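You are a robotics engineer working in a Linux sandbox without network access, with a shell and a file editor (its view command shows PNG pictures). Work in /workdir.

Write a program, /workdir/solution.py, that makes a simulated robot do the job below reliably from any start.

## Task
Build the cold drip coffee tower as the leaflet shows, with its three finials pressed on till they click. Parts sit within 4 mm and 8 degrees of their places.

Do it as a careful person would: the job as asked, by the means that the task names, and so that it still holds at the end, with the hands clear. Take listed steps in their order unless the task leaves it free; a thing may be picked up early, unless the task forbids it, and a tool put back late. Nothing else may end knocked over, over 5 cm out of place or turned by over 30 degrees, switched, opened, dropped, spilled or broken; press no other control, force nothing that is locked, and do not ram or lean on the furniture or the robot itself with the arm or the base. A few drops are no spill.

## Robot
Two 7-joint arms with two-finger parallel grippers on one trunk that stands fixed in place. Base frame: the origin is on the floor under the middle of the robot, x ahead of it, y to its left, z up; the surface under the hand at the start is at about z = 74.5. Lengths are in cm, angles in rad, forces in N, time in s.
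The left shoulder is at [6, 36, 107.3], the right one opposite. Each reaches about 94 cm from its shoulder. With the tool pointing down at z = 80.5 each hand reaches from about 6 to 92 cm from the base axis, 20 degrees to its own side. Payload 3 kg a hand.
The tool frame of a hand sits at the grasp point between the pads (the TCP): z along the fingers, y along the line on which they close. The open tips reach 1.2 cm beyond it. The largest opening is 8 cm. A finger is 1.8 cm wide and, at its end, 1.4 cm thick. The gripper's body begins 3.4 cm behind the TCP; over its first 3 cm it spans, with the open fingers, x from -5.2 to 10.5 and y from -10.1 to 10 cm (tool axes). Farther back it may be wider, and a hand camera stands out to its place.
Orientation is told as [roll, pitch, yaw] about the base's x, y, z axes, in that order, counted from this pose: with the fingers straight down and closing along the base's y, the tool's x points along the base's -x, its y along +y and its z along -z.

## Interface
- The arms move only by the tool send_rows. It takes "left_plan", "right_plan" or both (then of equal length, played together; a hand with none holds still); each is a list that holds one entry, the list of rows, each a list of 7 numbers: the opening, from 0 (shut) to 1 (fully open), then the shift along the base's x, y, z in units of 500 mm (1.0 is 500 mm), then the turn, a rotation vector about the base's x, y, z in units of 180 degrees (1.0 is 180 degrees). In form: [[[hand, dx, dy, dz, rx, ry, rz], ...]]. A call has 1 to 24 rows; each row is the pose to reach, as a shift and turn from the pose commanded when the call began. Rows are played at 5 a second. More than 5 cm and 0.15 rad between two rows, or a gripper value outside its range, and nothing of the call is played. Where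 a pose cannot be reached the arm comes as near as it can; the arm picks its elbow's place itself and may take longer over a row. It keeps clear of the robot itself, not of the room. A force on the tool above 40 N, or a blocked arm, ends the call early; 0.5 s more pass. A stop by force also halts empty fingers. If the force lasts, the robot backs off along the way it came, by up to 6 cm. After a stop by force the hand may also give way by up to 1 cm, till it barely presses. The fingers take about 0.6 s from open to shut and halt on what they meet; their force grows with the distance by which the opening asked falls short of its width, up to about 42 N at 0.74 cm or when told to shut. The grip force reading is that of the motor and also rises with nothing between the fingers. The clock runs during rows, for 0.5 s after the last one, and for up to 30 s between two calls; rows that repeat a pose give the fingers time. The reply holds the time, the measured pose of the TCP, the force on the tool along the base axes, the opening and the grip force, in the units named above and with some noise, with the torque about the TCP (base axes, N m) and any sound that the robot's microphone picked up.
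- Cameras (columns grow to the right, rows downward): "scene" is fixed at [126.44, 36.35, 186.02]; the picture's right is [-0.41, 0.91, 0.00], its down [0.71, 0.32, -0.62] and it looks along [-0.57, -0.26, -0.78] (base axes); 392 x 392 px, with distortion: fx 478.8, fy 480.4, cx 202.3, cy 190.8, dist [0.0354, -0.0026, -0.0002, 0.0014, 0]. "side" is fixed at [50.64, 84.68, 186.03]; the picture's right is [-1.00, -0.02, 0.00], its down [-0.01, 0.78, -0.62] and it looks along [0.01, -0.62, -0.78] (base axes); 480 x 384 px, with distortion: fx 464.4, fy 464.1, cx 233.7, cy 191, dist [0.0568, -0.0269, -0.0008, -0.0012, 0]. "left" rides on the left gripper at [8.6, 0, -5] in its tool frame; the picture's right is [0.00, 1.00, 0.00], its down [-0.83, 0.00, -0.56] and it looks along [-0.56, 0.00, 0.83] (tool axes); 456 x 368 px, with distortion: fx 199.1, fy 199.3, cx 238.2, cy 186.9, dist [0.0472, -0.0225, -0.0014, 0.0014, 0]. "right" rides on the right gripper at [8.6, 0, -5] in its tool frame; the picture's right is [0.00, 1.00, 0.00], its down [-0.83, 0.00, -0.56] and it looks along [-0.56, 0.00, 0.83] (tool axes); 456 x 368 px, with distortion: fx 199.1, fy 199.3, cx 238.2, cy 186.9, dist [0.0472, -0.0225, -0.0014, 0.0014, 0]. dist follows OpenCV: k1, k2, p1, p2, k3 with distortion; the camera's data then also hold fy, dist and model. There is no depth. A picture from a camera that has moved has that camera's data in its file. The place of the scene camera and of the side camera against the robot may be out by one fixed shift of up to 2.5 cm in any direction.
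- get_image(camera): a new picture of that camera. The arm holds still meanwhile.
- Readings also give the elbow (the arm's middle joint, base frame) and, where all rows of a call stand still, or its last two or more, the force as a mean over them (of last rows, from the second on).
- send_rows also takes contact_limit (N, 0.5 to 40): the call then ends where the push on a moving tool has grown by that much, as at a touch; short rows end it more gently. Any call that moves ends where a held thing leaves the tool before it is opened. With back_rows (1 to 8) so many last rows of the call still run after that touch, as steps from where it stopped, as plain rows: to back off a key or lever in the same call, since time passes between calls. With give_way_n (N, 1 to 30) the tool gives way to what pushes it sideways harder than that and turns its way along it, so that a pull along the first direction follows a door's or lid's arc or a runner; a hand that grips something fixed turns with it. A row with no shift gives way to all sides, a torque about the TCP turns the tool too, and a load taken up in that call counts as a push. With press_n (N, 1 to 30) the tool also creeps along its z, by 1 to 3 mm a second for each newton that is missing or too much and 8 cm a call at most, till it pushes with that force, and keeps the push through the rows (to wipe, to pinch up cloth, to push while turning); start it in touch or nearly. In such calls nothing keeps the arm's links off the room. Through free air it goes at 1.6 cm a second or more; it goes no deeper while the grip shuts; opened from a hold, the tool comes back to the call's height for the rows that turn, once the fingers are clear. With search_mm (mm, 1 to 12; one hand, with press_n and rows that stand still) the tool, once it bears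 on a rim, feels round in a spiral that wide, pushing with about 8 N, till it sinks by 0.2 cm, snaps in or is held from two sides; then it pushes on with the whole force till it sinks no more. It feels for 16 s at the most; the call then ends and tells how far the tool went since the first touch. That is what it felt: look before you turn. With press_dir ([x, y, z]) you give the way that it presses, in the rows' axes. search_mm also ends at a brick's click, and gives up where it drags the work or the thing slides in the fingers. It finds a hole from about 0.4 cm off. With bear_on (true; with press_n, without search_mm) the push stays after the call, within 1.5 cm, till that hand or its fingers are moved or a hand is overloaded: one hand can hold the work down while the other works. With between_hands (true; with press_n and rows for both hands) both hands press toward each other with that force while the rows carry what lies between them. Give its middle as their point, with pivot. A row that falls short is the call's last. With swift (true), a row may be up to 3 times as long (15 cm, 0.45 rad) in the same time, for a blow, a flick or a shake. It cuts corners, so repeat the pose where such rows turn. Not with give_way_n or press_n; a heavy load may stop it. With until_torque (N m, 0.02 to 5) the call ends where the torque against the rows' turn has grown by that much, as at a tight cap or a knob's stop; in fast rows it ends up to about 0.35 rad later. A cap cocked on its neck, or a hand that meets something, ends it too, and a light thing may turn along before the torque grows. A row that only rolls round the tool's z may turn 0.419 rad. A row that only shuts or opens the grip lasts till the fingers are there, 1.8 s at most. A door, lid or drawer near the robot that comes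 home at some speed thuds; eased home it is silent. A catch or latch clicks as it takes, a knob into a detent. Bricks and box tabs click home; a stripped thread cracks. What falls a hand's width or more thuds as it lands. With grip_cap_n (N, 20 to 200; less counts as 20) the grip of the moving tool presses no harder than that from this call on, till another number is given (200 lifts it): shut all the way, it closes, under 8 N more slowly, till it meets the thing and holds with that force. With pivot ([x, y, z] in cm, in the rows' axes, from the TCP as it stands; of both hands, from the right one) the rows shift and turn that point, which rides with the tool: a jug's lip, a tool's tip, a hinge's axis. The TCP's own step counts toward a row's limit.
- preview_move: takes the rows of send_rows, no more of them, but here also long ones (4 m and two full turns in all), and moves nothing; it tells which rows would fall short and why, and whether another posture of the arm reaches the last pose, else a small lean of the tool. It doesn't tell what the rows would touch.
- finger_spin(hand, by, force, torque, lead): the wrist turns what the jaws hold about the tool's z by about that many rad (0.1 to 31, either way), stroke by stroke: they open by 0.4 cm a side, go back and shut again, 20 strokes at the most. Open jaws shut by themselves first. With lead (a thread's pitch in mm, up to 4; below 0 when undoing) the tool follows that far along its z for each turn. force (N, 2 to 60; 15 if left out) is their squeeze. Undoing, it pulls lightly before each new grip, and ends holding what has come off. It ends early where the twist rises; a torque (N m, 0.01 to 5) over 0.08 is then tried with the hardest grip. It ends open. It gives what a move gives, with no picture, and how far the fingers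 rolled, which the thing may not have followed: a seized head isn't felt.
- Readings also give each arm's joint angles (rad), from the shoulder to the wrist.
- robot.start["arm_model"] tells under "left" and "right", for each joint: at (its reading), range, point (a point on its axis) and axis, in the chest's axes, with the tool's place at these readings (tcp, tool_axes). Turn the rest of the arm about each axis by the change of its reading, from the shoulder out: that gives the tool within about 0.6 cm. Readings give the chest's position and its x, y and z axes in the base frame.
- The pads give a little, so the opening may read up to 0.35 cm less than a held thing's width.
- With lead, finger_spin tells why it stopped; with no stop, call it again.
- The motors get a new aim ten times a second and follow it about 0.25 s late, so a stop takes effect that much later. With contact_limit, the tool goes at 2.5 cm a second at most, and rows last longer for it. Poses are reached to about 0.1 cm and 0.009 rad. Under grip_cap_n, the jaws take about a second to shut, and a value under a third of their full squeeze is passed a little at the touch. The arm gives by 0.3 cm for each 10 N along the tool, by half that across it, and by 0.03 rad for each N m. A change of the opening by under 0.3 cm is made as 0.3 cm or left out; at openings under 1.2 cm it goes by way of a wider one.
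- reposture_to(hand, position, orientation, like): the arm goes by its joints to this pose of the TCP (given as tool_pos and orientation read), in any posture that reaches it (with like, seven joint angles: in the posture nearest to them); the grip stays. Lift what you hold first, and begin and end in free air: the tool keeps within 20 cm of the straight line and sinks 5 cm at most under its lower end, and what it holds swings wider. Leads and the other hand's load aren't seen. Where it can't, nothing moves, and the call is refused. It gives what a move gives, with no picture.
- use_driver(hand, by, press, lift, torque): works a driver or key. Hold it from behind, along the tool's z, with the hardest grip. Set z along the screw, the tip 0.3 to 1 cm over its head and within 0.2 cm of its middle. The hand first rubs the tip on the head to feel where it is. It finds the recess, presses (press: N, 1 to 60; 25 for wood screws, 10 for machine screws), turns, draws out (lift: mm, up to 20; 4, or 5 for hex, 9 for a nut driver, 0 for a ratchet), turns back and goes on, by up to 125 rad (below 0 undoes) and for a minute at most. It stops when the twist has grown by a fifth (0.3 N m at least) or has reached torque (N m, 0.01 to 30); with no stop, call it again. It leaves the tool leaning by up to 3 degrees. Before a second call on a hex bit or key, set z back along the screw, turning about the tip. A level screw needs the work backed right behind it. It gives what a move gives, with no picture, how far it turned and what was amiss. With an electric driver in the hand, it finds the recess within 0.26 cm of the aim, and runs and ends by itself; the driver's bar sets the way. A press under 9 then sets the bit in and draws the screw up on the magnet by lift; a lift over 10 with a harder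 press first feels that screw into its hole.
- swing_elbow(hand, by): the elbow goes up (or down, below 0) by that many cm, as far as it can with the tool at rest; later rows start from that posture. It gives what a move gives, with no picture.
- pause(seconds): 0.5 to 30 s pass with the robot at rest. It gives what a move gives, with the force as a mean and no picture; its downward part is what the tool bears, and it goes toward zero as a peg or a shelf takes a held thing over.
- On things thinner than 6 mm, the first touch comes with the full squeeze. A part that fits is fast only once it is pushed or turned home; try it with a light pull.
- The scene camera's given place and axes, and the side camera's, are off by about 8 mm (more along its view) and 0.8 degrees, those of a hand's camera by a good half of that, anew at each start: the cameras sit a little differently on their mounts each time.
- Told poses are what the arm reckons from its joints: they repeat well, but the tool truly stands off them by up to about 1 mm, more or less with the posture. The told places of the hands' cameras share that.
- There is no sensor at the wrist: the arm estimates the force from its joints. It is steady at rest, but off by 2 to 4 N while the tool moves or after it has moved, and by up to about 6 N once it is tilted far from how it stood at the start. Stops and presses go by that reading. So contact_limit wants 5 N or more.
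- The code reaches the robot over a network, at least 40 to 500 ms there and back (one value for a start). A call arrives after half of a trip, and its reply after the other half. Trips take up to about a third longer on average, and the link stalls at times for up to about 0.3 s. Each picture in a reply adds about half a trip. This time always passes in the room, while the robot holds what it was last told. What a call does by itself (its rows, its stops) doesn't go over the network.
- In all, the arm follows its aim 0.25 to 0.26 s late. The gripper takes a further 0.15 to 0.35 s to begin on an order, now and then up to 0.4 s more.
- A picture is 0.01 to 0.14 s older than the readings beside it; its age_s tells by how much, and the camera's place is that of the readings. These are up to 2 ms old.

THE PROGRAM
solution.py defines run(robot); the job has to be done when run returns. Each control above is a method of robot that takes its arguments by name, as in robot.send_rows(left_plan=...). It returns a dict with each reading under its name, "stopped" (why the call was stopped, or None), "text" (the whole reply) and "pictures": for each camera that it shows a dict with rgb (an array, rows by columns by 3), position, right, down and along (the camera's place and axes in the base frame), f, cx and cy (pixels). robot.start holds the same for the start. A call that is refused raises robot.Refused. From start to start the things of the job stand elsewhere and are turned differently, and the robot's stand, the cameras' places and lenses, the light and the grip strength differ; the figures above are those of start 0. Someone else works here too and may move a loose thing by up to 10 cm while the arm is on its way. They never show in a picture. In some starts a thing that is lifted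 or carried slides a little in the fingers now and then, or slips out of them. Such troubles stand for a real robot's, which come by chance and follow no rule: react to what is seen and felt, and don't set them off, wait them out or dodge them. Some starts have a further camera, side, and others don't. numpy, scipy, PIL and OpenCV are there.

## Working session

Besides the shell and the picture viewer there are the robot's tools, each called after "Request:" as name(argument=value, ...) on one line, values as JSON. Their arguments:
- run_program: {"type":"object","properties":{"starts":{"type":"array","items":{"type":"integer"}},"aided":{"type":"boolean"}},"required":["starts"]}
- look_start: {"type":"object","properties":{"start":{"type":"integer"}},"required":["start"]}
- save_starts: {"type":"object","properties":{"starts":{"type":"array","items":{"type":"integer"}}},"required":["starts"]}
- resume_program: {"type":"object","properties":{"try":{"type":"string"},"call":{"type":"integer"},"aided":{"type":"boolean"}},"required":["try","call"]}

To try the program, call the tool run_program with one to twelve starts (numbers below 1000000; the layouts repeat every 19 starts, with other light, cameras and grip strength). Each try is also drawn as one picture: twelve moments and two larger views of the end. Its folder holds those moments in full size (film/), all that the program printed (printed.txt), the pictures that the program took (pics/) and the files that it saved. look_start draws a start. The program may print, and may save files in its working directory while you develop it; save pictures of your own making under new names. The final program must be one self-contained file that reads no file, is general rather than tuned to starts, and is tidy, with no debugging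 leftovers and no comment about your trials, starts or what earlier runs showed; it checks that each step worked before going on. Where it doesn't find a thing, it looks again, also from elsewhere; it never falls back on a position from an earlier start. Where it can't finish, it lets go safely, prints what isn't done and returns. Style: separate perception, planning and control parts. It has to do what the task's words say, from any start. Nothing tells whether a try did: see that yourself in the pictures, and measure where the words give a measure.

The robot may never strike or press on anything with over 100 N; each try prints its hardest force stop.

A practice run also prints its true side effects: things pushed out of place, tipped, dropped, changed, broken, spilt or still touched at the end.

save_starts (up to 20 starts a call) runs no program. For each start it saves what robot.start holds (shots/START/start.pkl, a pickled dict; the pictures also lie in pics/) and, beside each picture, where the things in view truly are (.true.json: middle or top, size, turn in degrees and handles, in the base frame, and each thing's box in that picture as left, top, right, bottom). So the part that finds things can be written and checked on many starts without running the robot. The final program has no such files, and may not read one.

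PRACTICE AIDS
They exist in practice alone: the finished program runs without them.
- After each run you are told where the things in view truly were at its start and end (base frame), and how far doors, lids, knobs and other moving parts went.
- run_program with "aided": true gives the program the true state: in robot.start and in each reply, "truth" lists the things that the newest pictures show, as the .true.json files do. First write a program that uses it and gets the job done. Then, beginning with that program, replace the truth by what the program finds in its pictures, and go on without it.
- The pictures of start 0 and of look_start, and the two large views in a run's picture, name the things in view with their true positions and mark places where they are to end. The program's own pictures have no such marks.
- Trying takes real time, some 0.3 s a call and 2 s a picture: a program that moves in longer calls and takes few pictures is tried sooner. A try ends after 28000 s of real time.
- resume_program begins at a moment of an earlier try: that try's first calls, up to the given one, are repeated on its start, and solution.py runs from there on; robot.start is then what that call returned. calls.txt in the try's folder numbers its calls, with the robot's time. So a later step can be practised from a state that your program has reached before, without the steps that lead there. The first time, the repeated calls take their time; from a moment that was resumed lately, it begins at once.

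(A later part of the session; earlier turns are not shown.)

```bash
cd /workdir && cat src/l_build.py
```

```text
NOMINAL_TABLE = 74.5
TOUCH = 6.0  # the push at which a feeling move ends
STRAY = 10.0  # how far someone else may move a thing
SURVEY_HEIGHT = 33.5
SURVEY_POSES = [(58, 10, 0, 10), (36, 10, 0, 5), (36, 42, 0, 5), (58, 45, 0, 10), (62, 55, -80, 0), (70, 32, -150, 0),
                (45, 50, -70, 10), (45, 8, 60, 5), (66, 12, 50, 15)]  # x, y, yaw and pitch of the left hand


class Builder:
    """Takes the leaflet's steps one by one, and keeps track of where everything is."""

    def __init__(self, robot):
        self.robot = robot
        self.arms = [Arm(robot, "left"), Arm(robot, "right")]
        self.bench, self.tower, self.active = Bench(NOMINAL_TABLE), None, None
        self.missing = []  # parts that have gone, where they were last
        self.reachable = {}  # parts that the tower won't keep the hands from, and where they were then
        self.failures = 0  # in a row
        self.tried = []  # the moves that were begun meanwhile

    # ---- Getting about ---------------------------------------------------------------

    def travel(self, arm, end, then=None):
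        """Goes to a pose by a clear path, such that the arm can go on straight to another."""
        arm.raise_elbow()
        hand = hand_spheres(arm.gap, arm.load)
        paths = (path for ways in ways_out(arm.pose, end) for path in routes(
            arm.chain, arm.joints, arm.pose, end, ways, hand, self.bench.obstacles(), self.bench.height, then))
        for path in itertools.islice(paths, 4):
            if arm.can_follow(path if then is None else np.r_[path, [then]]):
                arm.trail.append(np.r_[[arm.pose], path])
                stopped = arm.play(path)
                if stopped or not arm.is_at(end):
                    raise Mishap(f"the {arm.side} arm was held up: {stopped}")
                return True
        return False

    def rise(self, arm, height):
        """Takes the whole hand above a height, straight up or drawn back first."""
        hand = hand_spheres(arm.gap, arm.load)
        lack = -hand_gaps(arm.pose[None], hand, [], height)[0, 0]
        return lack < 0.5 or any(self.travel(arm, shifted(drawn_back(arm.pose, back), lack * UP)) for back in (0, 4, 9))

    @contextlib.contextmanager
    def wary_of(self, arm, *hazes):
        """Lifts the hand above spaces in which something may be, and keeps the hands out of them meanwhile."""
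        hand = hand_spheres(arm.gap, arm.load)
        gaps = hand_gaps(arm.pose[None], hand, hazes, self.bench.height)[0, 1:]
        if gaps.min() < 0:
            self.rise(arm, max(space.pose[2, 3] for space, gap in zip(hazes, gaps) if gap < 0) + 1)
        self.bench.hazes = list(hazes)
        try:
            yield
        finally:
            self.bench.hazes = []

    def retrace(self, arm):
        """Goes back along the last path, if that is still clear."""
        path = arm.trail.pop() if arm.trail else None
        if path is None or not arm.is_at(path[-1], 1.0):
            return False
        gaps = hand_gaps(path, hand_spheres(arm.gap, arm.load), self.bench.obstacles(), self.bench.height)
        return bool((gaps >= np.minimum(gaps[-1], 0.3)).all()) and not arm.play(path[::-1])

    def park(self, arm):
        pose = make_pose([33, 57 * arm.sign, self.bench.height + 37.5], TOOL_DOWN)
        while not arm.is_at(pose) and not self.travel(arm, pose):
            if not self.retrace(arm):
                if not self.rise(arm, self.bench.height + 44):
                    raise Mishap(f"the {arm.side} arm finds no way back")
                arm.reposture(shifted(pose, 10 * UP))
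                arm.go(pose)
                break
        if arm.is_contorted(0.6):
            arm.reposture(pose)

    def use(self, arm):
        """Only one arm works at a time; the other waits at its side."""
        if self.active is not arm:
            self.park(self.arms[arm is self.arms[0]])
            self.active = arm
        return arm

    def arm_for(self, point):
        return self.use(self.active if self.active and abs(point[1]) < 8 else self.arms[int(point[1] < 0)])

    # ---- Looking ---------------------------------------------------------------------

    def look_at(self, arm, targets, count, choices=(), earlier=(), others=True):
        """Pictures of some points from several sides. The choices are the tool's axes to prefer."""
        hand, views = hand_spheres(arm.gap, arm.load), []
        yaws = np.array([0, 1.2, -1.2, 2.2, -2.2]) + RANDOM.uniform(-0.4, 0.4) * bool(self.failures)
        choices = [*choices, *[tool_axes(yaw) for yaw in yaws if not arm.load]]

        def plan(axes):
            eyes = [view.eye for view in [*earlier, *views]]
            return viewpoints(arm.chain, axes, targets, hand, arm.load, self.bench, count - len(views), eyes)

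        worths = [plan(axes)[1] * (1.4 if k == 0 else 1) for k, axes in enumerate(choices)] if others else [0]
        for k in np.argsort(worths)[::-1]:
            views += [arm.look() for tool in plan(choices[k])[0][::-1] if self.travel(arm, tool)]
            if len(views) == count:
                break
        return views

    def look_round(self, arm, centre):
        """Pictures of the table round a place."""
        around = lattice(*[np.linspace(-13, 13, 5)] * 2, [0]).reshape(-1, 3)
        return self.look_at(arm, np.r_[centre[:2], self.bench.height + 3] + around, 4, [arm.pose[:3, :3]] * bool(arm.load))

    def sweep(self, arm, shift=0 * UP):
        """Pictures of the arm's half of the table from above."""
        views = []
        for x, y, yaw, pitch in SURVEY_POSES:
            pose = make_pose([x, y * arm.sign, self.bench.height + SURVEY_HEIGHT] + shift,
                             tool_axes(np.radians(yaw) * arm.sign, np.radians(pitch)))
            poses = shifted(pose, np.outer([0, 6, 12], UP))
            clear = hand_gaps(poses, hand_spheres(arm.WIDEST), self.bench.obstacles(), self.bench.height).min(1) > 2.5
            if clear.any() and self.travel(self.use(arm), poses[clear][0]):
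                arm.set_gap(arm.WIDEST)
                views.append(arm.look())
        return views

    def survey(self):
        """Finds how the cameras sit, and what is on the table."""
        for arm in self.arms:
            arm.go(shifted(arm.pose, max(0, NOMINAL_TABLE + SURVEY_HEIGHT - arm.pose[2, 3]) * UP))
        views, heights = [], []
        for arm in self.arms:
            own = self.sweep(arm)
            arm.mount, height = calibrate(own, NOMINAL_TABLE)
            views += own
            heights.append(height)
        self.bench = survey_bench(views, float(np.mean(heights)))

    def known(self, kind):
        return [part for part in self.bench.parts if part.kind is kind]

    def loose(self, kind=None):
        fixed = self.tower.parts() if self.tower else []
        return [part for part in self.bench.parts if kind in (None, part.kind) and part not in fixed]

    def lacking(self):
        return {kind: count - len(self.known(kind)) for kind, count in CONTENTS.items() if len(self.known(kind)) < count}

    def lose(self, part):
        if part in self.bench.parts:
            self.bench.parts.remove(part)
        self.missing.append(part)

    def note_gone(self, views, *but):
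        """Takes note of the loose parts that these views no longer show."""
        gone = [part for part in self.loose() if part not in but and is_gone(part, views, self.bench)]
        for part in gone:
            self.lose(part)
        return gone

    def search_near(self, part):
        """Looks round the place where a part was last."""
        views = self.look_round(self.arm_for(part.centre), part.centre)
        self.note_gone(views)
        low, high = part.centre[:2] - part.reach - 18, part.centre[:2] + part.reach + 18
        self.bench.parts += find_parts(self.lacking(), views, self.bench, self.bench.things(), low, high)

    def search_table(self):
        """Looks over the whole table for the parts that are lacking, from other places than before."""
        shift = np.r_[RANDOM.uniform(-5, 5, 2), 0]
        views = [view for arm in self.arms for view in self.sweep(arm, shift)]
        self.note_gone(views)
        low, high = self.bench.outline.min(0), self.bench.outline.max(0)
        self.bench.parts += find_parts(self.lacking(), views, self.bench, self.bench.things(), low, high)
        self.missing = []

    def catch_up(self):
        """Looks for the parts that have gone, before a hand comes near the table again."""
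        while self.missing:
            with self.wary_of(self.active, *[haze(part.centre, 18, self.bench.height + 15) for part in self.missing]):
                part = self.missing[0]
                self.search_near(part)
                self.missing = [other for other in self.missing[1:] if other.kind in self.lacking()]
                if part.kind in self.lacking():
                    self.search_table()

    def inspect(self, arm, part, choices=()):
        """Takes close pictures of a part, and corrects its pose."""
        with self.wary_of(arm, haze(part.centre, part.kind.radius + STRAY, part.skin(200)[:, 2].max() - 1)):
            views = self.look_at(arm, part.skin(), 2 if part.kind in (SHORT_POST, LONG_POST, DECK) else 3, choices)
        if len(views) < 2:
            raise Mishap(f"the {arm.side} hand gets no view of the {part.kind.name}")
        found = find_again(part, views, self.bench)
        if found is None:
            self.lose(part)
            raise Mishap(f"the {part.kind.name} is not where it was")
        part.pose, part.score = found.pose, found.score
        if self.note_gone(views, part):
            raise Mishap(f"the {self.missing[0].kind.name} has been moved")
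        return views

    def confirm(self, part, views):
        """Checks that the newest view shows the part where the others did, and refines its pose."""
        things = self.bench.things(part)
        motion, share = fit_parts([part], views[-1:], things, spring([0.3, 0.3, 0.02], 0.01))
        drift = np.linalg.norm(to_world(motion, part.centre[None])[0] - part.centre)
        if drift > 0.4 or share < 0.25 or is_gone(part, views[-1:], self.bench):
            raise Mishap(f"the {part.kind.name} has shifted")
        motion, _ = fit_parts([part], views, things, spring(0.2, 0.05), FINE)
        part.pose = levelled(Part(part.kind, motion @ part.pose), views, things).pose

    def follow_tower(self, arm, guides, views):
        """Corrects the tower's place from the views. If they don't show it there, finds it anew and says so."""
        if fit_tower(self.tower, guides, views, self.bench):
            return True
        foot = self.tower.foot.part
        top = max(part.pose[2, 3] + part.kind.height for part in self.tower.parts())
        with self.wary_of(arm, haze(foot.centre, BASE.radius + STRAY, top)):
            views = self.look_round(arm, foot.centre)
        if not (views and find_tower(self.tower, views, self.bench)):
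            raise Mishap("the tower is not where it was")
        return False

    # ---- Picking and placing ---------------------------------------------------------

    def planner(self, part, seats, later=None, change=0.3, bench=None):
        """The change is the cost of taking the other arm."""
        chains, costs = zip(*[(arm.chain, 0 if arm is self.active else change) for arm in self.arms])
        return Planner(part, seats, self.tower, bench or self.bench, chains, costs, self.tried, later)

    def approach(self, arm, part, move, views):
        """Brings the open hand in front of a part, and adds a picture from there to the views.
        Tells whether the part is turned as the move supposes."""
        retreat = retreat_of(part.kind, inverse(part.pose) @ move.take)
        arm.set_gap(min(open_gap(part.kind), arm.opening * arm.WIDEST))
        if not self.travel(arm, drawn_back(move.take, retreat), move.take):
            raise Mishap(f"the {arm.side} arm finds no way to the {part.kind.name}")
        arm.set_gap(open_gap(part.kind))
        views.append(arm.look())
        before = Part(part.kind, part.pose)
        self.confirm(part, views)
        if part.kind is not FINIAL:
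            move.take = part.pose @ inverse(before.pose) @ move.take
            return True
        part.pose = (find_again(part, views, self.bench) or part).pose
        move.take = shifted(move.take, part.centre - before.centre)
        return move.as_ball or angle_between(part.axis, before.axis) < 0.35

    def pick(self, arm, part, move, views):
        kind, front = part.kind, drawn_back(move.take, retreat_of(part.kind, inverse(part.pose) @ move.take))
        try:
            if not arm.is_at(front, 0.15):
                arm.go(front)
            arm.go(move.take, 0.45, contact_limit=TOUCH + 1)
            if not arm.is_at(move.take, 0.3):
                raise Mishap(f"the fingers met something at the {kind.name}")
            views.append(arm.look())
            self.confirm(part, views)
            arm.set_gap(0)
            if abs(arm.gap - grip_width(kind) + 0.1) > 0.45 + 0.3 * move.as_ball:
                raise Mishap(f"the fingers closed to {arm.gap} cm on the {kind.name}")
        except Mishap:
            arm.set_gap(open_gap(kind))
            arm.go(front, 1.5)
            raise
        arm.load = squared_up(Part(kind, inverse(views[-1].tool) @ (upright(part) if move.as_ball else part).pose))
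        self.bench.parts.remove(part)
        arm.go(shifted(arm.pose, lift_of(kind) * UP), 1.0)
        if kind is FINIAL:
            arm.go(drawn_back(arm.pose, LIFT), 1.0)

    def carry(self, arm, goal, above, targets=None):
        """Brings the load over its goal, with pictures of the targets on the way. Gives the pictures."""
        views = []
        for tool in placements(arm.load, goal, arm.pose, arm.chain, self.bench.obstacles(), self.bench.height)[:8]:
            if targets is not None and len(views) < 2:
                views += self.look_at(arm, targets, 2, [tool[:3, :3]], views, others=False)
            if self.travel(arm, shifted(tool, above * UP), tool):
                views.append(arm.look())
                arm.load = fit_load(arm.load, arm.load_views, self.bench.things())
                return views
        raise Mishap(f"the {arm.side} arm finds no way to carry the {arm.load.kind.name}")

    def poise(self, arm, goal, above):
        """Brings the load to just above its goal. Gives a picture from there."""
        if arm.go(shifted(aligned(arm.load, goal, arm.pose), above * UP), 0.5, contact_limit=2 * TOUCH):
            arm.go(shifted(arm.pose, 2 * UP), 1.0)
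            raise Mishap(f"the {arm.load.kind.name} met something on its way down")
        view = arm.look()
        arm.load = fit_load(arm.load, arm.load_views, self.bench.things())
        return view

    def lower(self, arm, goal, above):
        """Lets the poised load down on its goal till it bears. Gives how far above the goal it has stopped."""
        target = aligned(arm.load, goal, arm.pose)
        if not arm.is_at(shifted(target, above * UP), 0.03):
            arm.go(shifted(target, above * UP))
        return self.sink(arm, target)

    def sink(self, arm, target):
        arm.go(shifted(arm.pose, (target[2, 3] - 0.6 - arm.pose[2, 3]) * UP), 0.22, contact_limit=TOUCH)
        return arm.pose[2, 3] - target[2, 3]

    def insert(self, arm, seat):
        """Sets the load into its seat, and feels for the way in if it bears on a rim."""
        for _ in range(3):
            views = self.carry(arm, self.tower.goal(seat), seat.entry + 2.5, guide_points(self.tower, seat))
            if not self.follow_tower(arm, seat.supports, views):
                continue
            views.append(self.poise(arm, self.tower.goal(seat), seat.entry + 0.7))
            if not self.follow_tower(arm, seat.supports, views):
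                continue
            left = self.lower(arm, self.tower.goal(seat), seat.entry + 0.7)
            for _ in range(2):
                if left > 0.3:
                    target = shifted(arm.pose, -left * UP)
                    arm.stand(5, press_n=9, search_mm=4, press_dir=[0, 0, -1])
                    arm.go(shifted(arm.pose, 0.3 * UP))
                    left = self.sink(arm, target)
            if abs(left) <= 0.35:
                return
            arm.go(shifted(arm.pose, (seat.entry + 2.5 - left) * UP), 1.0)
        raise Mishap(f"the {seat.kind.name} does not go in")

    def release(self, arm):
        """Opens the hand and draws it back. Gives the part where it was let go."""
        part, retreat = arm.held(), retreat_of(arm.load.kind, inverse(arm.load.pose))
        arm.load = None
        arm.set_gap(open_gap(part.kind))
        self.bench.parts.append(part)
        arm.go(drawn_back(arm.pose, retreat), 1.0)
        return part

    def check_seat(self, arm, part, seat):
        """Makes sure from pictures that a part that was let go sits in its seat."""
        views = [arm.look()]
        views += self.look_at(arm, part.skin(), 1, [arm.pose[:3, :3]], views)
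        goal, things = self.tower.goal(seat), self.bench.things(part)
        start = Part(part.kind, shifted(part.pose, (goal[2, 3] - part.pose[2, 3]) * UP))
        motion, share = fit_parts([start], views, things, spring([0.2, 0.2, 0.1], 0.03))
        part.pose, part.score = motion @ start.pose, share
        ideal = Part(part.kind, goal)
        if share < 0.25 or np.linalg.norm(part.centre - ideal.centre) > 0.4 or angle_between(part.axis, UP) > 0.12:
            raise Mishap(f"the {part.kind.name} does not sit in its place")
        part.pose = shifted(goal, (part.centre - ideal.centre) * [1, 1, 0])
        seat.part = part

    def put_by(self, arm, goal):
        """Sets the load down on the table."""
        self.carry(arm, goal, LIFT)
        self.poise(arm, goal, 1.2)
        self.lower(arm, goal, 1.2)
        return self.release(arm)

    def shift(self, part, seats, later=None):
        """Makes one move with a part: into a seat, or by. With what will stand there later, only by."""
        rough = self.planner(part, seats, later).direct()
        if np.isfinite(rough.cost):
            arm, choices = self.use(self.arms[rough.arm]), [swing(rough.take[:3, 2], -UP) @ rough.take[:3, :3]]
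        else:
            arm, choices = self.arm_for(part.centre), []
        views, change = self.inspect(arm, part, choices), 0.3
        for _ in range(4):
            planner = self.planner(part, seats, later, change)
            move = planner.aside() if later else planner.best()
            if not np.isfinite(move.cost):
                raise Mishap(f"no grip was found for the {part.kind.name}")
            if self.arms[move.arm] is not arm:
                arm, change = self.use(self.arms[move.arm]), 10.0
                views = self.inspect(arm, part)
                continue
            self.tried.append(move)
            if self.approach(arm, part, move, views):
                break
            self.tried.pop()
        else:
            raise Mishap(f"it is not plain how the {part.kind.name} lies")
        self.pick(arm, part, move, views)
        if move.seat:
            self.insert(arm, move.seat)
            self.check_seat(arm, self.release(arm), move.seat)
        else:
            self.put_by(arm, move.goal)

    def blocker_of(self, part):
        """A loose part that can be put by, where such parts are what keeps the hands from this one."""
        near = [other for other in self.loose() if other is not part and other.distance(part.skin()).min() < 12]
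        cleared = replace(self.bench, parts=[other for other in self.bench.parts if other not in near])
        if np.isfinite(self.planner(part, []).takes).any() or not np.isfinite(self.planner(part, [], bench=cleared).takes).any():
            return None
        near.sort(key=lambda other: other.distance(part.skin()).min())
        return next((other for other in near if np.isfinite(self.planner(other, []).aside().cost)), None)

    def press(self, seat):
        """Presses a finial home with the shut fingertips."""
        top = seat.part.pose[:3, 3] + (FINIAL.height + 1.2) * UP
        tools = make_pose(top, turn(np.outer(np.arange(12) * np.pi / 6, UP)) @ TOOL_DOWN)
        for arm in sorted(self.arms, key=lambda arm: arm is not self.active):
            self.use(arm).set_gap(0)
            costs = posture_costs(arm.chain, tools, self.bench.obstacles(), self.bench.height)
            costs += 0.2 * np.abs(twist_between(arm.pose, tools))
            if any(self.travel(arm, shifted(tool, 2.5 * UP), tool) for tool in tools[np.argsort(costs)[:4]]):
                break
        else:
            raise Mishap("the arms find no way to press a finial")
        snaps = arm.snaps
        arm.look()
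        self.sink(arm, make_pose(top))
        arm.stand(10, press_n=30)
        for _ in range(6):
            if arm.snaps == snaps and arm.go(shifted(arm.pose, -0.15 * UP), 0.05):
                break
        arm.go(shifted(arm.pose, 4.5 * UP), 1.0)
        seat.pressed = arm.snaps > snaps
        if not seat.pressed:
            raise Mishap("a finial did not click")

    # ---- The job ---------------------------------------------------------------------

    def recover(self):
        """After a mishap, brings the hands into a state from which a step can begin anew."""
        for arm in [arm for arm in self.arms if arm.load]:
            part, load, arm.load = arm.held(), arm.load, None
            arm.stand(4)
            if arm.gap < arm.EMPTY:
                arm.set_gap(min(grip_width(part.kind), 2.0))
                self.lose(part)
                continue
            arm.load = load
            planner = self.planner(part, [])
            for goal in (pose for spot in planner.free_spots(3) for pose, _, _ in planner.rest_poses(spot)):
                if placements(load, goal, arm.pose, arm.chain, self.bench.obstacles(), self.bench.height):
                    self.put_by(arm, goal)
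                    break
            else:
                raise Mishap(f"no place was found to put down the {part.kind.name}")

    def persist(self, done, action, tries):
        """Repeats an action till its aim is reached."""
        for _ in range(tries):
            if done():
                break
            try:
                self.recover()
                self.catch_up()
                if self.failures > 1 or self.active.is_contorted():
                    self.park(self.active)
                action()
                self.failures, self.tried = 0, []
            except (Mishap, self.robot.Refused) as mishap:
                print(f"Trying again: {mishap}")
                self.failures += 1
        return done()

    def find_base(self):
        if not self.known(BASE):
            return self.search_table()
        base = self.known(BASE)[0]
        self.inspect(self.arm_for(base.centre), base)
        self.tower = Tower(base)

    def crowding(self):
        """The loose parts near the base of which it isn't known whether they can be reached in their turn."""
        return [part for part in self.loose() if self.tower.distance(part.centre) < 22
                and np.linalg.norm(part.centre - self.reachable.get(part, np.inf)) > 1]

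    def make_room(self):
        """Moves a part away from the base if the tower would later keep the hands from it."""
        for part in self.crowding()[:1]:
            steps = [step for step in self.tower.steps if not self.finished(step)]
            before = list(itertools.takewhile(lambda step: step[0].kind is not part.kind, steps))
            coming = [Part(seat.kind, self.tower.goal(seat)) for seat in itertools.chain(*before)]
            if coming and len(before) < len(steps):
                if part.kind is FINIAL:
                    self.inspect(self.arm_for(part.centre), part)
                used = [other for step in before for other in self.loose(step[0].kind)]
                later, seats = self.bench.obstacles(part, *used) + coming, steps[len(before)]
                planner = self.planner(part, seats, later)
                if planner.onward_cost(part.pose) > planner.FAIR_COST + 2 and np.isfinite(planner.aside().cost):
                    self.shift(part, seats, later)
            self.reachable[part] = part.centre

    def advance(self, step):
        """Does the next thing towards finishing a step."""
        kind, free = step[0].kind, [seat for seat in step if not seat.part]
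        unpressed = [seat for seat in step if seat.part and kind is FINIAL and not seat.pressed]
        here = self.active.pose[:3, 3]
        parts = sorted(self.loose(kind), key=lambda part: (round(part.axis[2]), np.linalg.norm(part.centre - here)))
        if unpressed:
            self.press(unpressed[0])
        elif parts:
            part = parts[self.failures // 2 % len(parts)]
            blocker = self.blocker_of(part) if self.failures else None
            self.shift(*((blocker, []) if blocker else (part, free)))
        else:
            self.search_table()

    @staticmethod
    def finished(step):
        return all(seat.part and (seat.pressed or seat.kind is not FINIAL) for seat in step)

    def build(self):
        self.survey()
        self.persist(lambda: not self.lacking(), self.search_table, 1)
        if not self.persist(lambda: self.tower, self.find_base, 5):
            return
        for step in self.tower.steps:
            self.persist(lambda: not self.crowding(), self.make_room, len(self.crowding()) + 4)
            if not self.persist(lambda: self.finished(step), lambda: self.advance(step), 6 + 4 * len(step)):
                return

    def leave(self):
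        """Puts down what is still held, takes the hands away and tells what isn't done."""
        self.missing = []
        self.persist(lambda: not any(arm.load for arm in self.arms), lambda: None, 3)
        for arm in sorted(self.arms, key=lambda arm: arm is not self.active):
            try:
                self.park(arm)
            except (Mishap, self.robot.Refused) as mishap:
                print(f"The {arm.side} arm stays where it is: {mishap}")
        undone = [step[0].kind.name for step in self.tower.steps if not self.finished(step)] if self.tower else ["all"]
        print(f"Not done: {', '.join(undone)}." if undone else "The tower is built.")


def run(robot):
    builder = Builder(robot)
    try:
        builder.build()
    except (Mishap, robot.Refused) as mishap:
        print(f"Giving up: {mishap}")
    builder.leave()
```

```bash
cd /workdir && cat src/a_head.py src/b_kit.py
```

```text
"""Builds the cold drip coffee tower with two arms and the cameras on their hands.

Lengths are in cm, angles in rad, forces in N. A pose is a 4 x 4 matrix in the
robot's base frame. The z axis of a part is its axis of revolution and its origin
is the end that is lowest in the finished tower.

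The file has five sections: geometry, the kit, perception, planning and control.
"""
import contextlib
import functools
import heapq
import itertools
from dataclasses import dataclass, field, replace

import cv2
import numpy as np
from scipy import ndimage
from scipy.spatial.transform import Rotation

# ======================================================================================
# Geometry
# ======================================================================================

EX, EY, UP = np.eye(3)
TOOL_DOWN = np.diag([-1.0, 1.0, -1.0])


def unit(v):
    v = np.asarray(v, float)
    return v / np.maximum(np.linalg.norm(v, axis=-1, keepdims=True), 1e-12)


def turn(rotvec):
    return Rotation.from_rotvec(rotvec).as_matrix()


def rotvec(axes):
    return Rotation.from_matrix(axes).as_rotvec()


def make_pose(position=(0, 0, 0), axes=np.eye(3)):
    position, axes = np.asarray(position, float), np.asarray(axes, float)
    pose = np.zeros(np.broadcast_shapes(position.shape[:-1], axes.shape[:-2]) + (4, 4))
    pose[..., :3, :3], pose[..., :3, 3], pose[..., 3, 3] = axes, position, 1
    return pose


def inverse(pose):
    back = np.swapaxes(pose[..., :3, :3], -1, -2)
    return make_pose(-(back @ pose[..., :3, 3:])[..., 0], back)


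def shifted(pose, shift):
    return make_pose(pose[..., :3, 3] + shift, pose[..., :3, :3])


def to_world(pose, points):
    return points @ np.swapaxes(pose[..., :3, :3], -1, -2) + pose[..., None, :3, 3]


def to_local(pose, points):
    return (points - pose[:3, 3]) @ pose[:3, :3]


def heading(angle):
    return np.stack([np.cos(angle), np.sin(angle), np.zeros_like(angle, float)], -1)


def swing(start, end):
    """The shortest rotation that takes one direction into another."""
    cross = np.cross(start, end)
    sine = np.linalg.norm(cross, axis=-1, keepdims=True)
    cosine = np.sum(start * end, -1, keepdims=True)
    return turn(np.where(sine > 1e-9, unit(cross), EX) * np.arctan2(sine, cosine))


def angle_between(a, b):
    return np.arccos(np.clip(np.sum(a * b, -1), -1, 1))


def tool_axes(yaw, pitch=0.0):
    """The fingers point down, pitched so that the camera looks more steeply, then yawed."""
    return turn(UP * yaw) @ turn(EY * pitch) @ TOOL_DOWN


def spun(angles):
    """Poses that turn about their own z axis."""
    return make_pose(axes=turn(np.multiply.outer(angles, UP)))


def lattice(*ranges):
    return np.stack(np.meshgrid(*ranges, indexing="ij"), -1)


# ======================================================================================
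# The kit
# ======================================================================================

TABLE, MAT, BOARD, DARK, LIGHT, BRASS, GLASS, WHITE, SHADE = range(9)
LOOKS_LIKE = {BOARD: [BOARD, DARK], DARK: [DARK, BOARD], LIGHT: [LIGHT, DARK], BRASS: [BRASS, LIGHT, DARK, WHITE],
              GLASS: [GLASS, WHITE], WHITE: [WHITE, GLASS], SHADE: [DARK]}
PIN_CIRCLE = 6.2
PIN_PLACES = PIN_CIRCLE * heading(np.radians([0.0, 120.0, 240.0]))


class Solid:
    """A solid of revolution from its outline: rows of radius, height and the colour up to the next row."""

    STEP, MARGIN = 0.05, 4.0

    def __init__(self, outline, offset=(0, 0, 0)):
        self.corners = np.array(outline, float)[:, :2]
        self.colours = np.array(outline)[:, 2].astype(int)
        self.offset = np.array(offset, float)
        self.sides = np.roll(self.corners, -1, 0) - self.corners
        self.normals = unit(self.sides[:, ::-1] * [1, -1])
        self.real = (self.corners[:, 0] > 0) | (self.sides[:, 0] > 0)
        self.low = np.array([0, self.corners[:, 1].min() - self.MARGIN])
        self.high = self.corners.max(0) + self.MARGIN
        grid = lattice(*[np.arange(a, b + self.STEP, self.STEP) for a, b in zip(self.low, self.high)])
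        distance, inside = np.full(grid.shape[:2], np.inf), np.zeros(grid.shape[:2], bool)
        for start, side in zip(self.corners[self.real], self.sides[self.real]):
            along = np.clip((grid - start) @ side / (side @ side), 0, 1)
            distance = np.minimum(distance, np.linalg.norm(grid - start - along[..., None] * side, axis=-1))
            if side[1]:
                share = (grid[..., 1] + 1e-4 - start[1]) / side[1]
                inside ^= (share >= 0) & (share < 1) & (grid[..., 0] < start[0] + share * side[0])
        self.field = np.where(inside, -distance, distance).astype(np.float32)

    def distance(self, points):
        """Signed distance to the surface."""
        local = points - self.offset.astype(points.dtype)
        row = np.hypot(local[..., 0], local[..., 1]) / self.STEP
        column = (local[..., 2] - float(self.low[1])) / self.STEP
        rows, columns = self.field.shape
        near_row, near_column = np.minimum(row, rows - 1), np.clip(column, 0, columns - 1)
        beyond = self.STEP * np.hypot(row - near_row, column - near_column)
        return self.field[(near_row + 0.5).astype(int), (near_column + 0.5).astype(int)] + beyond

    def surface(self, spacing):
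        """Points spread over the surface, with their normals, colours and areas."""
        points, normals, colours, areas = [], [], [], []
        for k in np.flatnonzero(self.real):
            count = max(1, round(np.linalg.norm(self.sides[k]) / spacing))
            for j in range(count):
                radius, height = self.corners[k] + self.sides[k] * (j + 0.5) / count
                around = max(3, round(2 * np.pi * radius / spacing))
                out = heading((np.arange(around) + 0.5 * j) * 2 * np.pi / around)
                points.append(self.offset + radius * out + height * UP)
                normals.append(self.normals[k, 0] * out + self.normals[k, 1] * UP)
                colours.append(np.full(around, self.colours[k]))
                areas.append(np.full(around, 2 * np.pi * radius * np.linalg.norm(self.sides[k]) / count / around))
        return [np.concatenate(values) for values in (points, normals, colours, areas)]


@dataclass(eq=False)
class Kind:
    """What all parts of one sort have in common."""
    name: str
    solids: list
    rings: tuple = ()  # further circles that show as edges: radius, height, x, y
    grips: tuple = ()  # where the jaws may close across the axis: height and width
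    keyed: bool = False  # whether its turn about its own axis matters

    def __post_init__(self):
        self.radius = self.solids[0].corners[:, 0].max()
        self.height = max(solid.corners[:, 1].max() for solid in self.solids)
        self.middle = UP * self.height / 2
        self.reach = float(np.hypot(self.radius, self.height / 2))
        spacing = np.clip(self.radius / 4, 0.45, 1.3)
        self.skin, self.normals, self.colours, _ = map(np.concatenate, zip(*[s.surface(spacing) for s in self.solids]))
        self.colour = int(np.bincount(self.colours)[:SHADE].argmax())

    def rest_height(self, axes):
        """How high the middle is when the part lies on a flat top with its axis along these directions."""
        radius, height = (self.solids[0].corners - [0, self.height / 2]).T
        rise = axes[..., 2:]
        return (radius * np.sqrt(np.maximum(1 - rise ** 2, 0)) - height * rise).max(-1)

    def distance(self, points):
        return np.min([solid.distance(points) for solid in self.solids], 0)


def post_kind(name, body, length, colour):
    outline = [(0, 0, BRASS), (0.98, 0, BRASS), (0.98, 1.65, colour), (0.98, body, colour), (0.48, body, BRASS),
               (0.48, length - 0.2, BRASS), (0.32, length, BRASS), (0, length, BRASS)]
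    return Kind(name, [Solid(outline)], grips=((body - 0.6, 2.0), (body - 1.6, 2.0), (body / 2, 2.0)))


def vessel_kind(name, nozzle, shoulder, radius, length):
    """A glass with a nozzle and a neck below its shoulder, and a brass band round its mouth."""
    outline = [*nozzle, (1.65, shoulder - 1.1, GLASS), (1.65, shoulder, GLASS), (radius - 0.2, shoulder, GLASS),
               (radius, shoulder + 0.22, GLASS), (radius, length - 0.3, BRASS), (radius, length, BRASS),
               (radius - 0.23, length, BRASS), (radius - 0.23, length - 0.3, GLASS), (0, length - 0.3, GLASS)]
    return Kind(name, [Solid(outline)], grips=((length - 1.6, 2 * radius), (length - 2.8, 2 * radius)))


BASE = Kind("base", [
    Solid([(0, 0, SHADE), (8.8, 0, BOARD), (8.8, 1.85, BOARD), (8.45, 2.2, BOARD), (0, 2.2, BOARD)]),
    Solid([(3.22, 2.2, BRASS), (3.67, 2.2, BRASS), (3.67, 2.7, BRASS), (3.22, 2.7, BRASS)]),
    *[Solid([(0, 2.2, BRASS), (0.48, 2.2, BRASS), (0.48, 3.5, BRASS), (0.32, 3.7, BRASS), (0, 3.7, BRASS)], place)
      for place in PIN_PLACES],
], keyed=True)
DECK = Kind("deck", [Solid([(2.02, 0, BOARD), (7.67, 0, BOARD), (7.67, 0.65, BOARD), (7.55, 0.8, BOARD),
                            (2.02, 0.8, BOARD)])], rings=tuple((0.53, 0.8, x, y) for x, y, _ in PIN_PLACES), keyed=True)
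SHORT_POST = post_kind("short post", 10.5, 12.7, DARK)
LONG_POST = post_kind("long post", 12.2, 13.9, LIGHT)
CARAFE = Kind("carafe", [Solid([
    (0, 0, GLASS), (2.8, 0, GLASS), (3.0, 0.2, GLASS), (3.0, 4.92, GLASS), (2.34, 6.45, BOARD), (2.34, 7.11, BOARD),
    (2.16, 7.11, GLASS), (2.32, 7.6, GLASS), (2.08, 7.6, GLASS), (1.93, 7.25, BOARD), (1.93, 6.6, GLASS),
    (0, 6.6, GLASS)])], grips=((4.6, 6.0), (3.6, 6.0)))
GROUNDS_GLASS = vessel_kind("grounds glass", [(0, 0, WHITE), (0.35, 0, WHITE), (0.35, 0.7, WHITE), (1.4, 1.3, GLASS)],
                            2.6, 2.8, 8.9)
FLASK = vessel_kind("flask", [(0, 0, BRASS), (0.2, 0, BRASS), (0.2, 0.8, BRASS), (0.57, 1.0, BRASS),
                              (0.57, 2.35, BRASS), (1.3, 2.7, GLASS)], 4.0, 3.0, 11.9)
STONE = Kind("filter stone", [Solid([
    (0, 0, WHITE), (2.15, 0, WHITE), (2.35, 0.33, WHITE), (2.27, 0.5, WHITE), (0.2, 0.5, GLASS), (0.2, 6.1, GLASS),
    (0.7, 6.1, GLASS), (0.7, 7.0, GLASS), (0.5, 7.2, GLASS), (0, 7.2, GLASS)])], grips=((7.25, 1.4), (6.7, 1.4)))
LID = Kind("lid", [Solid([
    (0, 0, BOARD), (2.4, 0, BOARD), (2.7, 0.3, BOARD), (2.7, 0.8, BOARD), (3.08, 0.8, BOARD), (3.08, 1.18, BOARD),
    (2.9, 1.38, BOARD), (0.88, 1.38, BOARD), (0.88, 2.66, BOARD), (0.6, 3.0, BOARD), (0, 3.0, BOARD)])],
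    grips=((2.75, 1.76),))
FINIAL = Kind("finial", [Solid([
    (0, 0, DARK), (0.52, 0, BRASS), (0.98, 0, BRASS), (0.98, 1.27, BRASS), (0.85, 1.55, BRASS), (0.67, 1.79, BRASS),
    (0.33, 2.01, BRASS), (0, 2.1, BRASS)])], grips=((1.4, 2.0), (1.15, 2.0)))
HOLDER = Kind("holder", [Solid([(1.9, 0, LIGHT), (2.7, 0, LIGHT), (2.7, 3.5, LIGHT), (1.9, 3.5, SHADE)])])
PEG = Kind("peg", [Solid([(0, 0, LIGHT), (0.45, 0, LIGHT), (0.45, 1.2, LIGHT), (0, 1.2, LIGHT)])])


@dataclass(eq=False)
class Part:
    kind: Kind
    pose: np.ndarray
    score: float = 0.0  # how well the pictures bore this pose out, 0 to 1

    @property
    def axis(self):
        return self.pose[:3, 2]

    @property
    def centre(self):
        return self.pose[:3, 3] + self.axis * self.kind.height / 2

    @property
    def reach(self):
        return self.kind.reach

    def skin(self, count=40):
        """About so many points on the surface."""
        return to_world(self.pose, self.kind.skin[::1 + len(self.kind.skin) // count])

    def distance(self, points):
        return self.kind.distance(to_local(self.pose.astype(points.dtype), points))

    def patches(self):
        """Groups of points on the surface, each with the materials that may show within it."""
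        skin = to_world(self.pose, self.kind.skin + 0.2 * self.kind.normals)
        return [(skin[self.kind.colours == colour], LOOKS_LIKE[colour]) for colour in np.unique(self.kind.colours)]


class Prism:
    """A convex section in the local x-z plane, drawn out along y to both sides."""

    def __init__(self, pose, section, half_width):
        self.pose, self.half_width = pose, half_width
        self.section = np.array(section, np.float32)
        self.normals = unit((np.roll(self.section, -1, 0) - self.section)[:, ::-1] * [1, -1]).astype(np.float32)
        middle = (self.section.min(0) + self.section.max(0)) / 2
        self.centre = to_world(pose, np.array([[middle[0], 0, middle[1]]]))[0]
        self.reach = np.hypot(np.linalg.norm(self.section - middle, axis=1).max(), half_width)

    def distance(self, points):
        local = to_local(self.pose.astype(points.dtype), points)
        faces = (local[..., ::2] @ self.normals.T - (self.section * self.normals).sum(1)).max(-1)
        return np.maximum(faces, np.abs(local[..., 1]) - self.half_width)

    def patches(self):
        corners = [(x, side * self.half_width, z) for x, z in self.section for side in (-1, 1)]
        return [(to_world(self.pose, np.array(corners)), list(range(BOARD, SHADE)))]


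def haze(centre, reach, top):
    """The space up to some height, and to some reach round a place."""
    section = [(-reach, -30), (reach, -30), (reach, 0), (-reach, 0)]
    return Prism(make_pose([centre[0], centre[1], top]), section, reach)


MAT_HEIGHT = 1.0
BATTEN_SECTION, BATTEN_PLACES = [(-4.1, 0), (4.1, 0), (4.1, 1.2), (-4.1, 1.2)], (-3.5 * EY, 3.5 * EY)
LEAFLET_SECTION = [(-0.3, 0), (19.3, 0), (19.3, 1), (16.5, 27.2), (14.7, 27.2), (-0.3, 1)]
LEAFLET_HALF_WIDTH = 21.0


@dataclass
class Bench:
    """What is known of the table and of all that stands on it."""
    height: float
    outline: np.ndarray = None
    bare: np.ndarray = None  # places where the table or a mat was seen to be empty
    mats: list = field(default_factory=list)
    stands: list = field(default_factory=list)  # the pegs and battens on which posts and decks come
    hazes: list = field(default_factory=list)  # spaces anywhere within which a part may be
    fixtures: list = field(default_factory=list)
    parts: list = field(default_factory=list)

    def things(self, *without):
        return [thing for thing in self.fixtures + self.parts if not any(thing is other for other in without)]

    def obstacles(self, *without):
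        return self.mats + self.stands + self.hazes + self.things(*without)

    def floor(self, points):
        """The height of the table or the mat under these points."""
        level = points * [1, 1, 0] + UP * (self.height + MAT_HEIGHT / 2)
        on_mats = sum((mat.distance(level) < 0 for mat in self.mats), np.zeros(level.shape[:-1]))
        return self.height + MAT_HEIGHT * (on_mats > 0)

    def inset(self, points):
        """How far within the table's edge these points lie."""
        inward = unit((np.roll(self.outline, -1, 0) - self.outline)[:, ::-1] * [-1, 1])
        return (points[..., :2] @ inward.T - (self.outline * inward).sum(1)).min(-1)


@dataclass(eq=False)
class Seat:
    """A place in the tower."""
    kind: Kind
    place: np.ndarray  # of the part's origin, in the frame of the base
    entry: float = 0.0  # how far the part goes down from where it may first touch
    supports: tuple = ()  # the seats of the parts that guide it
    part: Part = None
    pressed: bool = False


class Tower:
    """The seats in the steps of the leaflet, and the parts that sit in them."""

    def __init__(self, base):
        self.foot = Seat(BASE, 0 * UP, part=base)
        carafe = Seat(CARAFE, 2.2 * UP, 0.5, (self.foot,))
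        short_posts = [Seat(SHORT_POST, place + 2.2 * UP, 1.5, (self.foot,)) for place in PIN_PLACES]
        lower_deck = Seat(DECK, 12.7 * UP, 2.2, short_posts)
        glass = Seat(GROUNDS_GLASS, 10.9 * UP, 2.6, (lower_deck,))
        stone = Seat(STONE, 13.9 * UP, 5.9, (glass,))
        long_posts = [Seat(LONG_POST, post.place + 11.3 * UP, 1.4, (post,)) for post in short_posts]
        upper_deck = Seat(DECK, 25.7 * UP, 1.7, long_posts)
        finials = [Seat(FINIAL, post.place + 13.15 * UP, 0.75, (post,)) for post in long_posts]
        flask = Seat(FLASK, 22.5 * UP, 4.0, (upper_deck,))
        lid = Seat(LID, 33.5 * UP, 0.8, (flask,))
        self.steps = [[carafe], short_posts, [lower_deck], [glass], [stone], long_posts, [upper_deck], finials,
                      [flask], [lid]]
        self.seats = [self.foot, *itertools.chain(*self.steps)]

    def parts(self):
        return [seat.part for seat in self.seats if seat.part]

    def ideal(self, seat):
        return self.foot.part.pose @ make_pose(seat.place)

    def goal(self, seat):
        """Where a part belongs, given how the parts that guide it sit."""
        guides = [other for other in seat.supports if other.part]
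        offsets = [other.part.pose[:3, 3] - self.ideal(other)[:3, 3] for other in guides] or [0 * UP]
        return shifted(self.ideal(seat), np.mean(offsets, 0) * [1, 1, 0])

    def distance(self, points):
        """How far these points lie from the tower's axis."""
        return np.linalg.norm((points - self.foot.part.centre)[..., :2], axis=-1)
```

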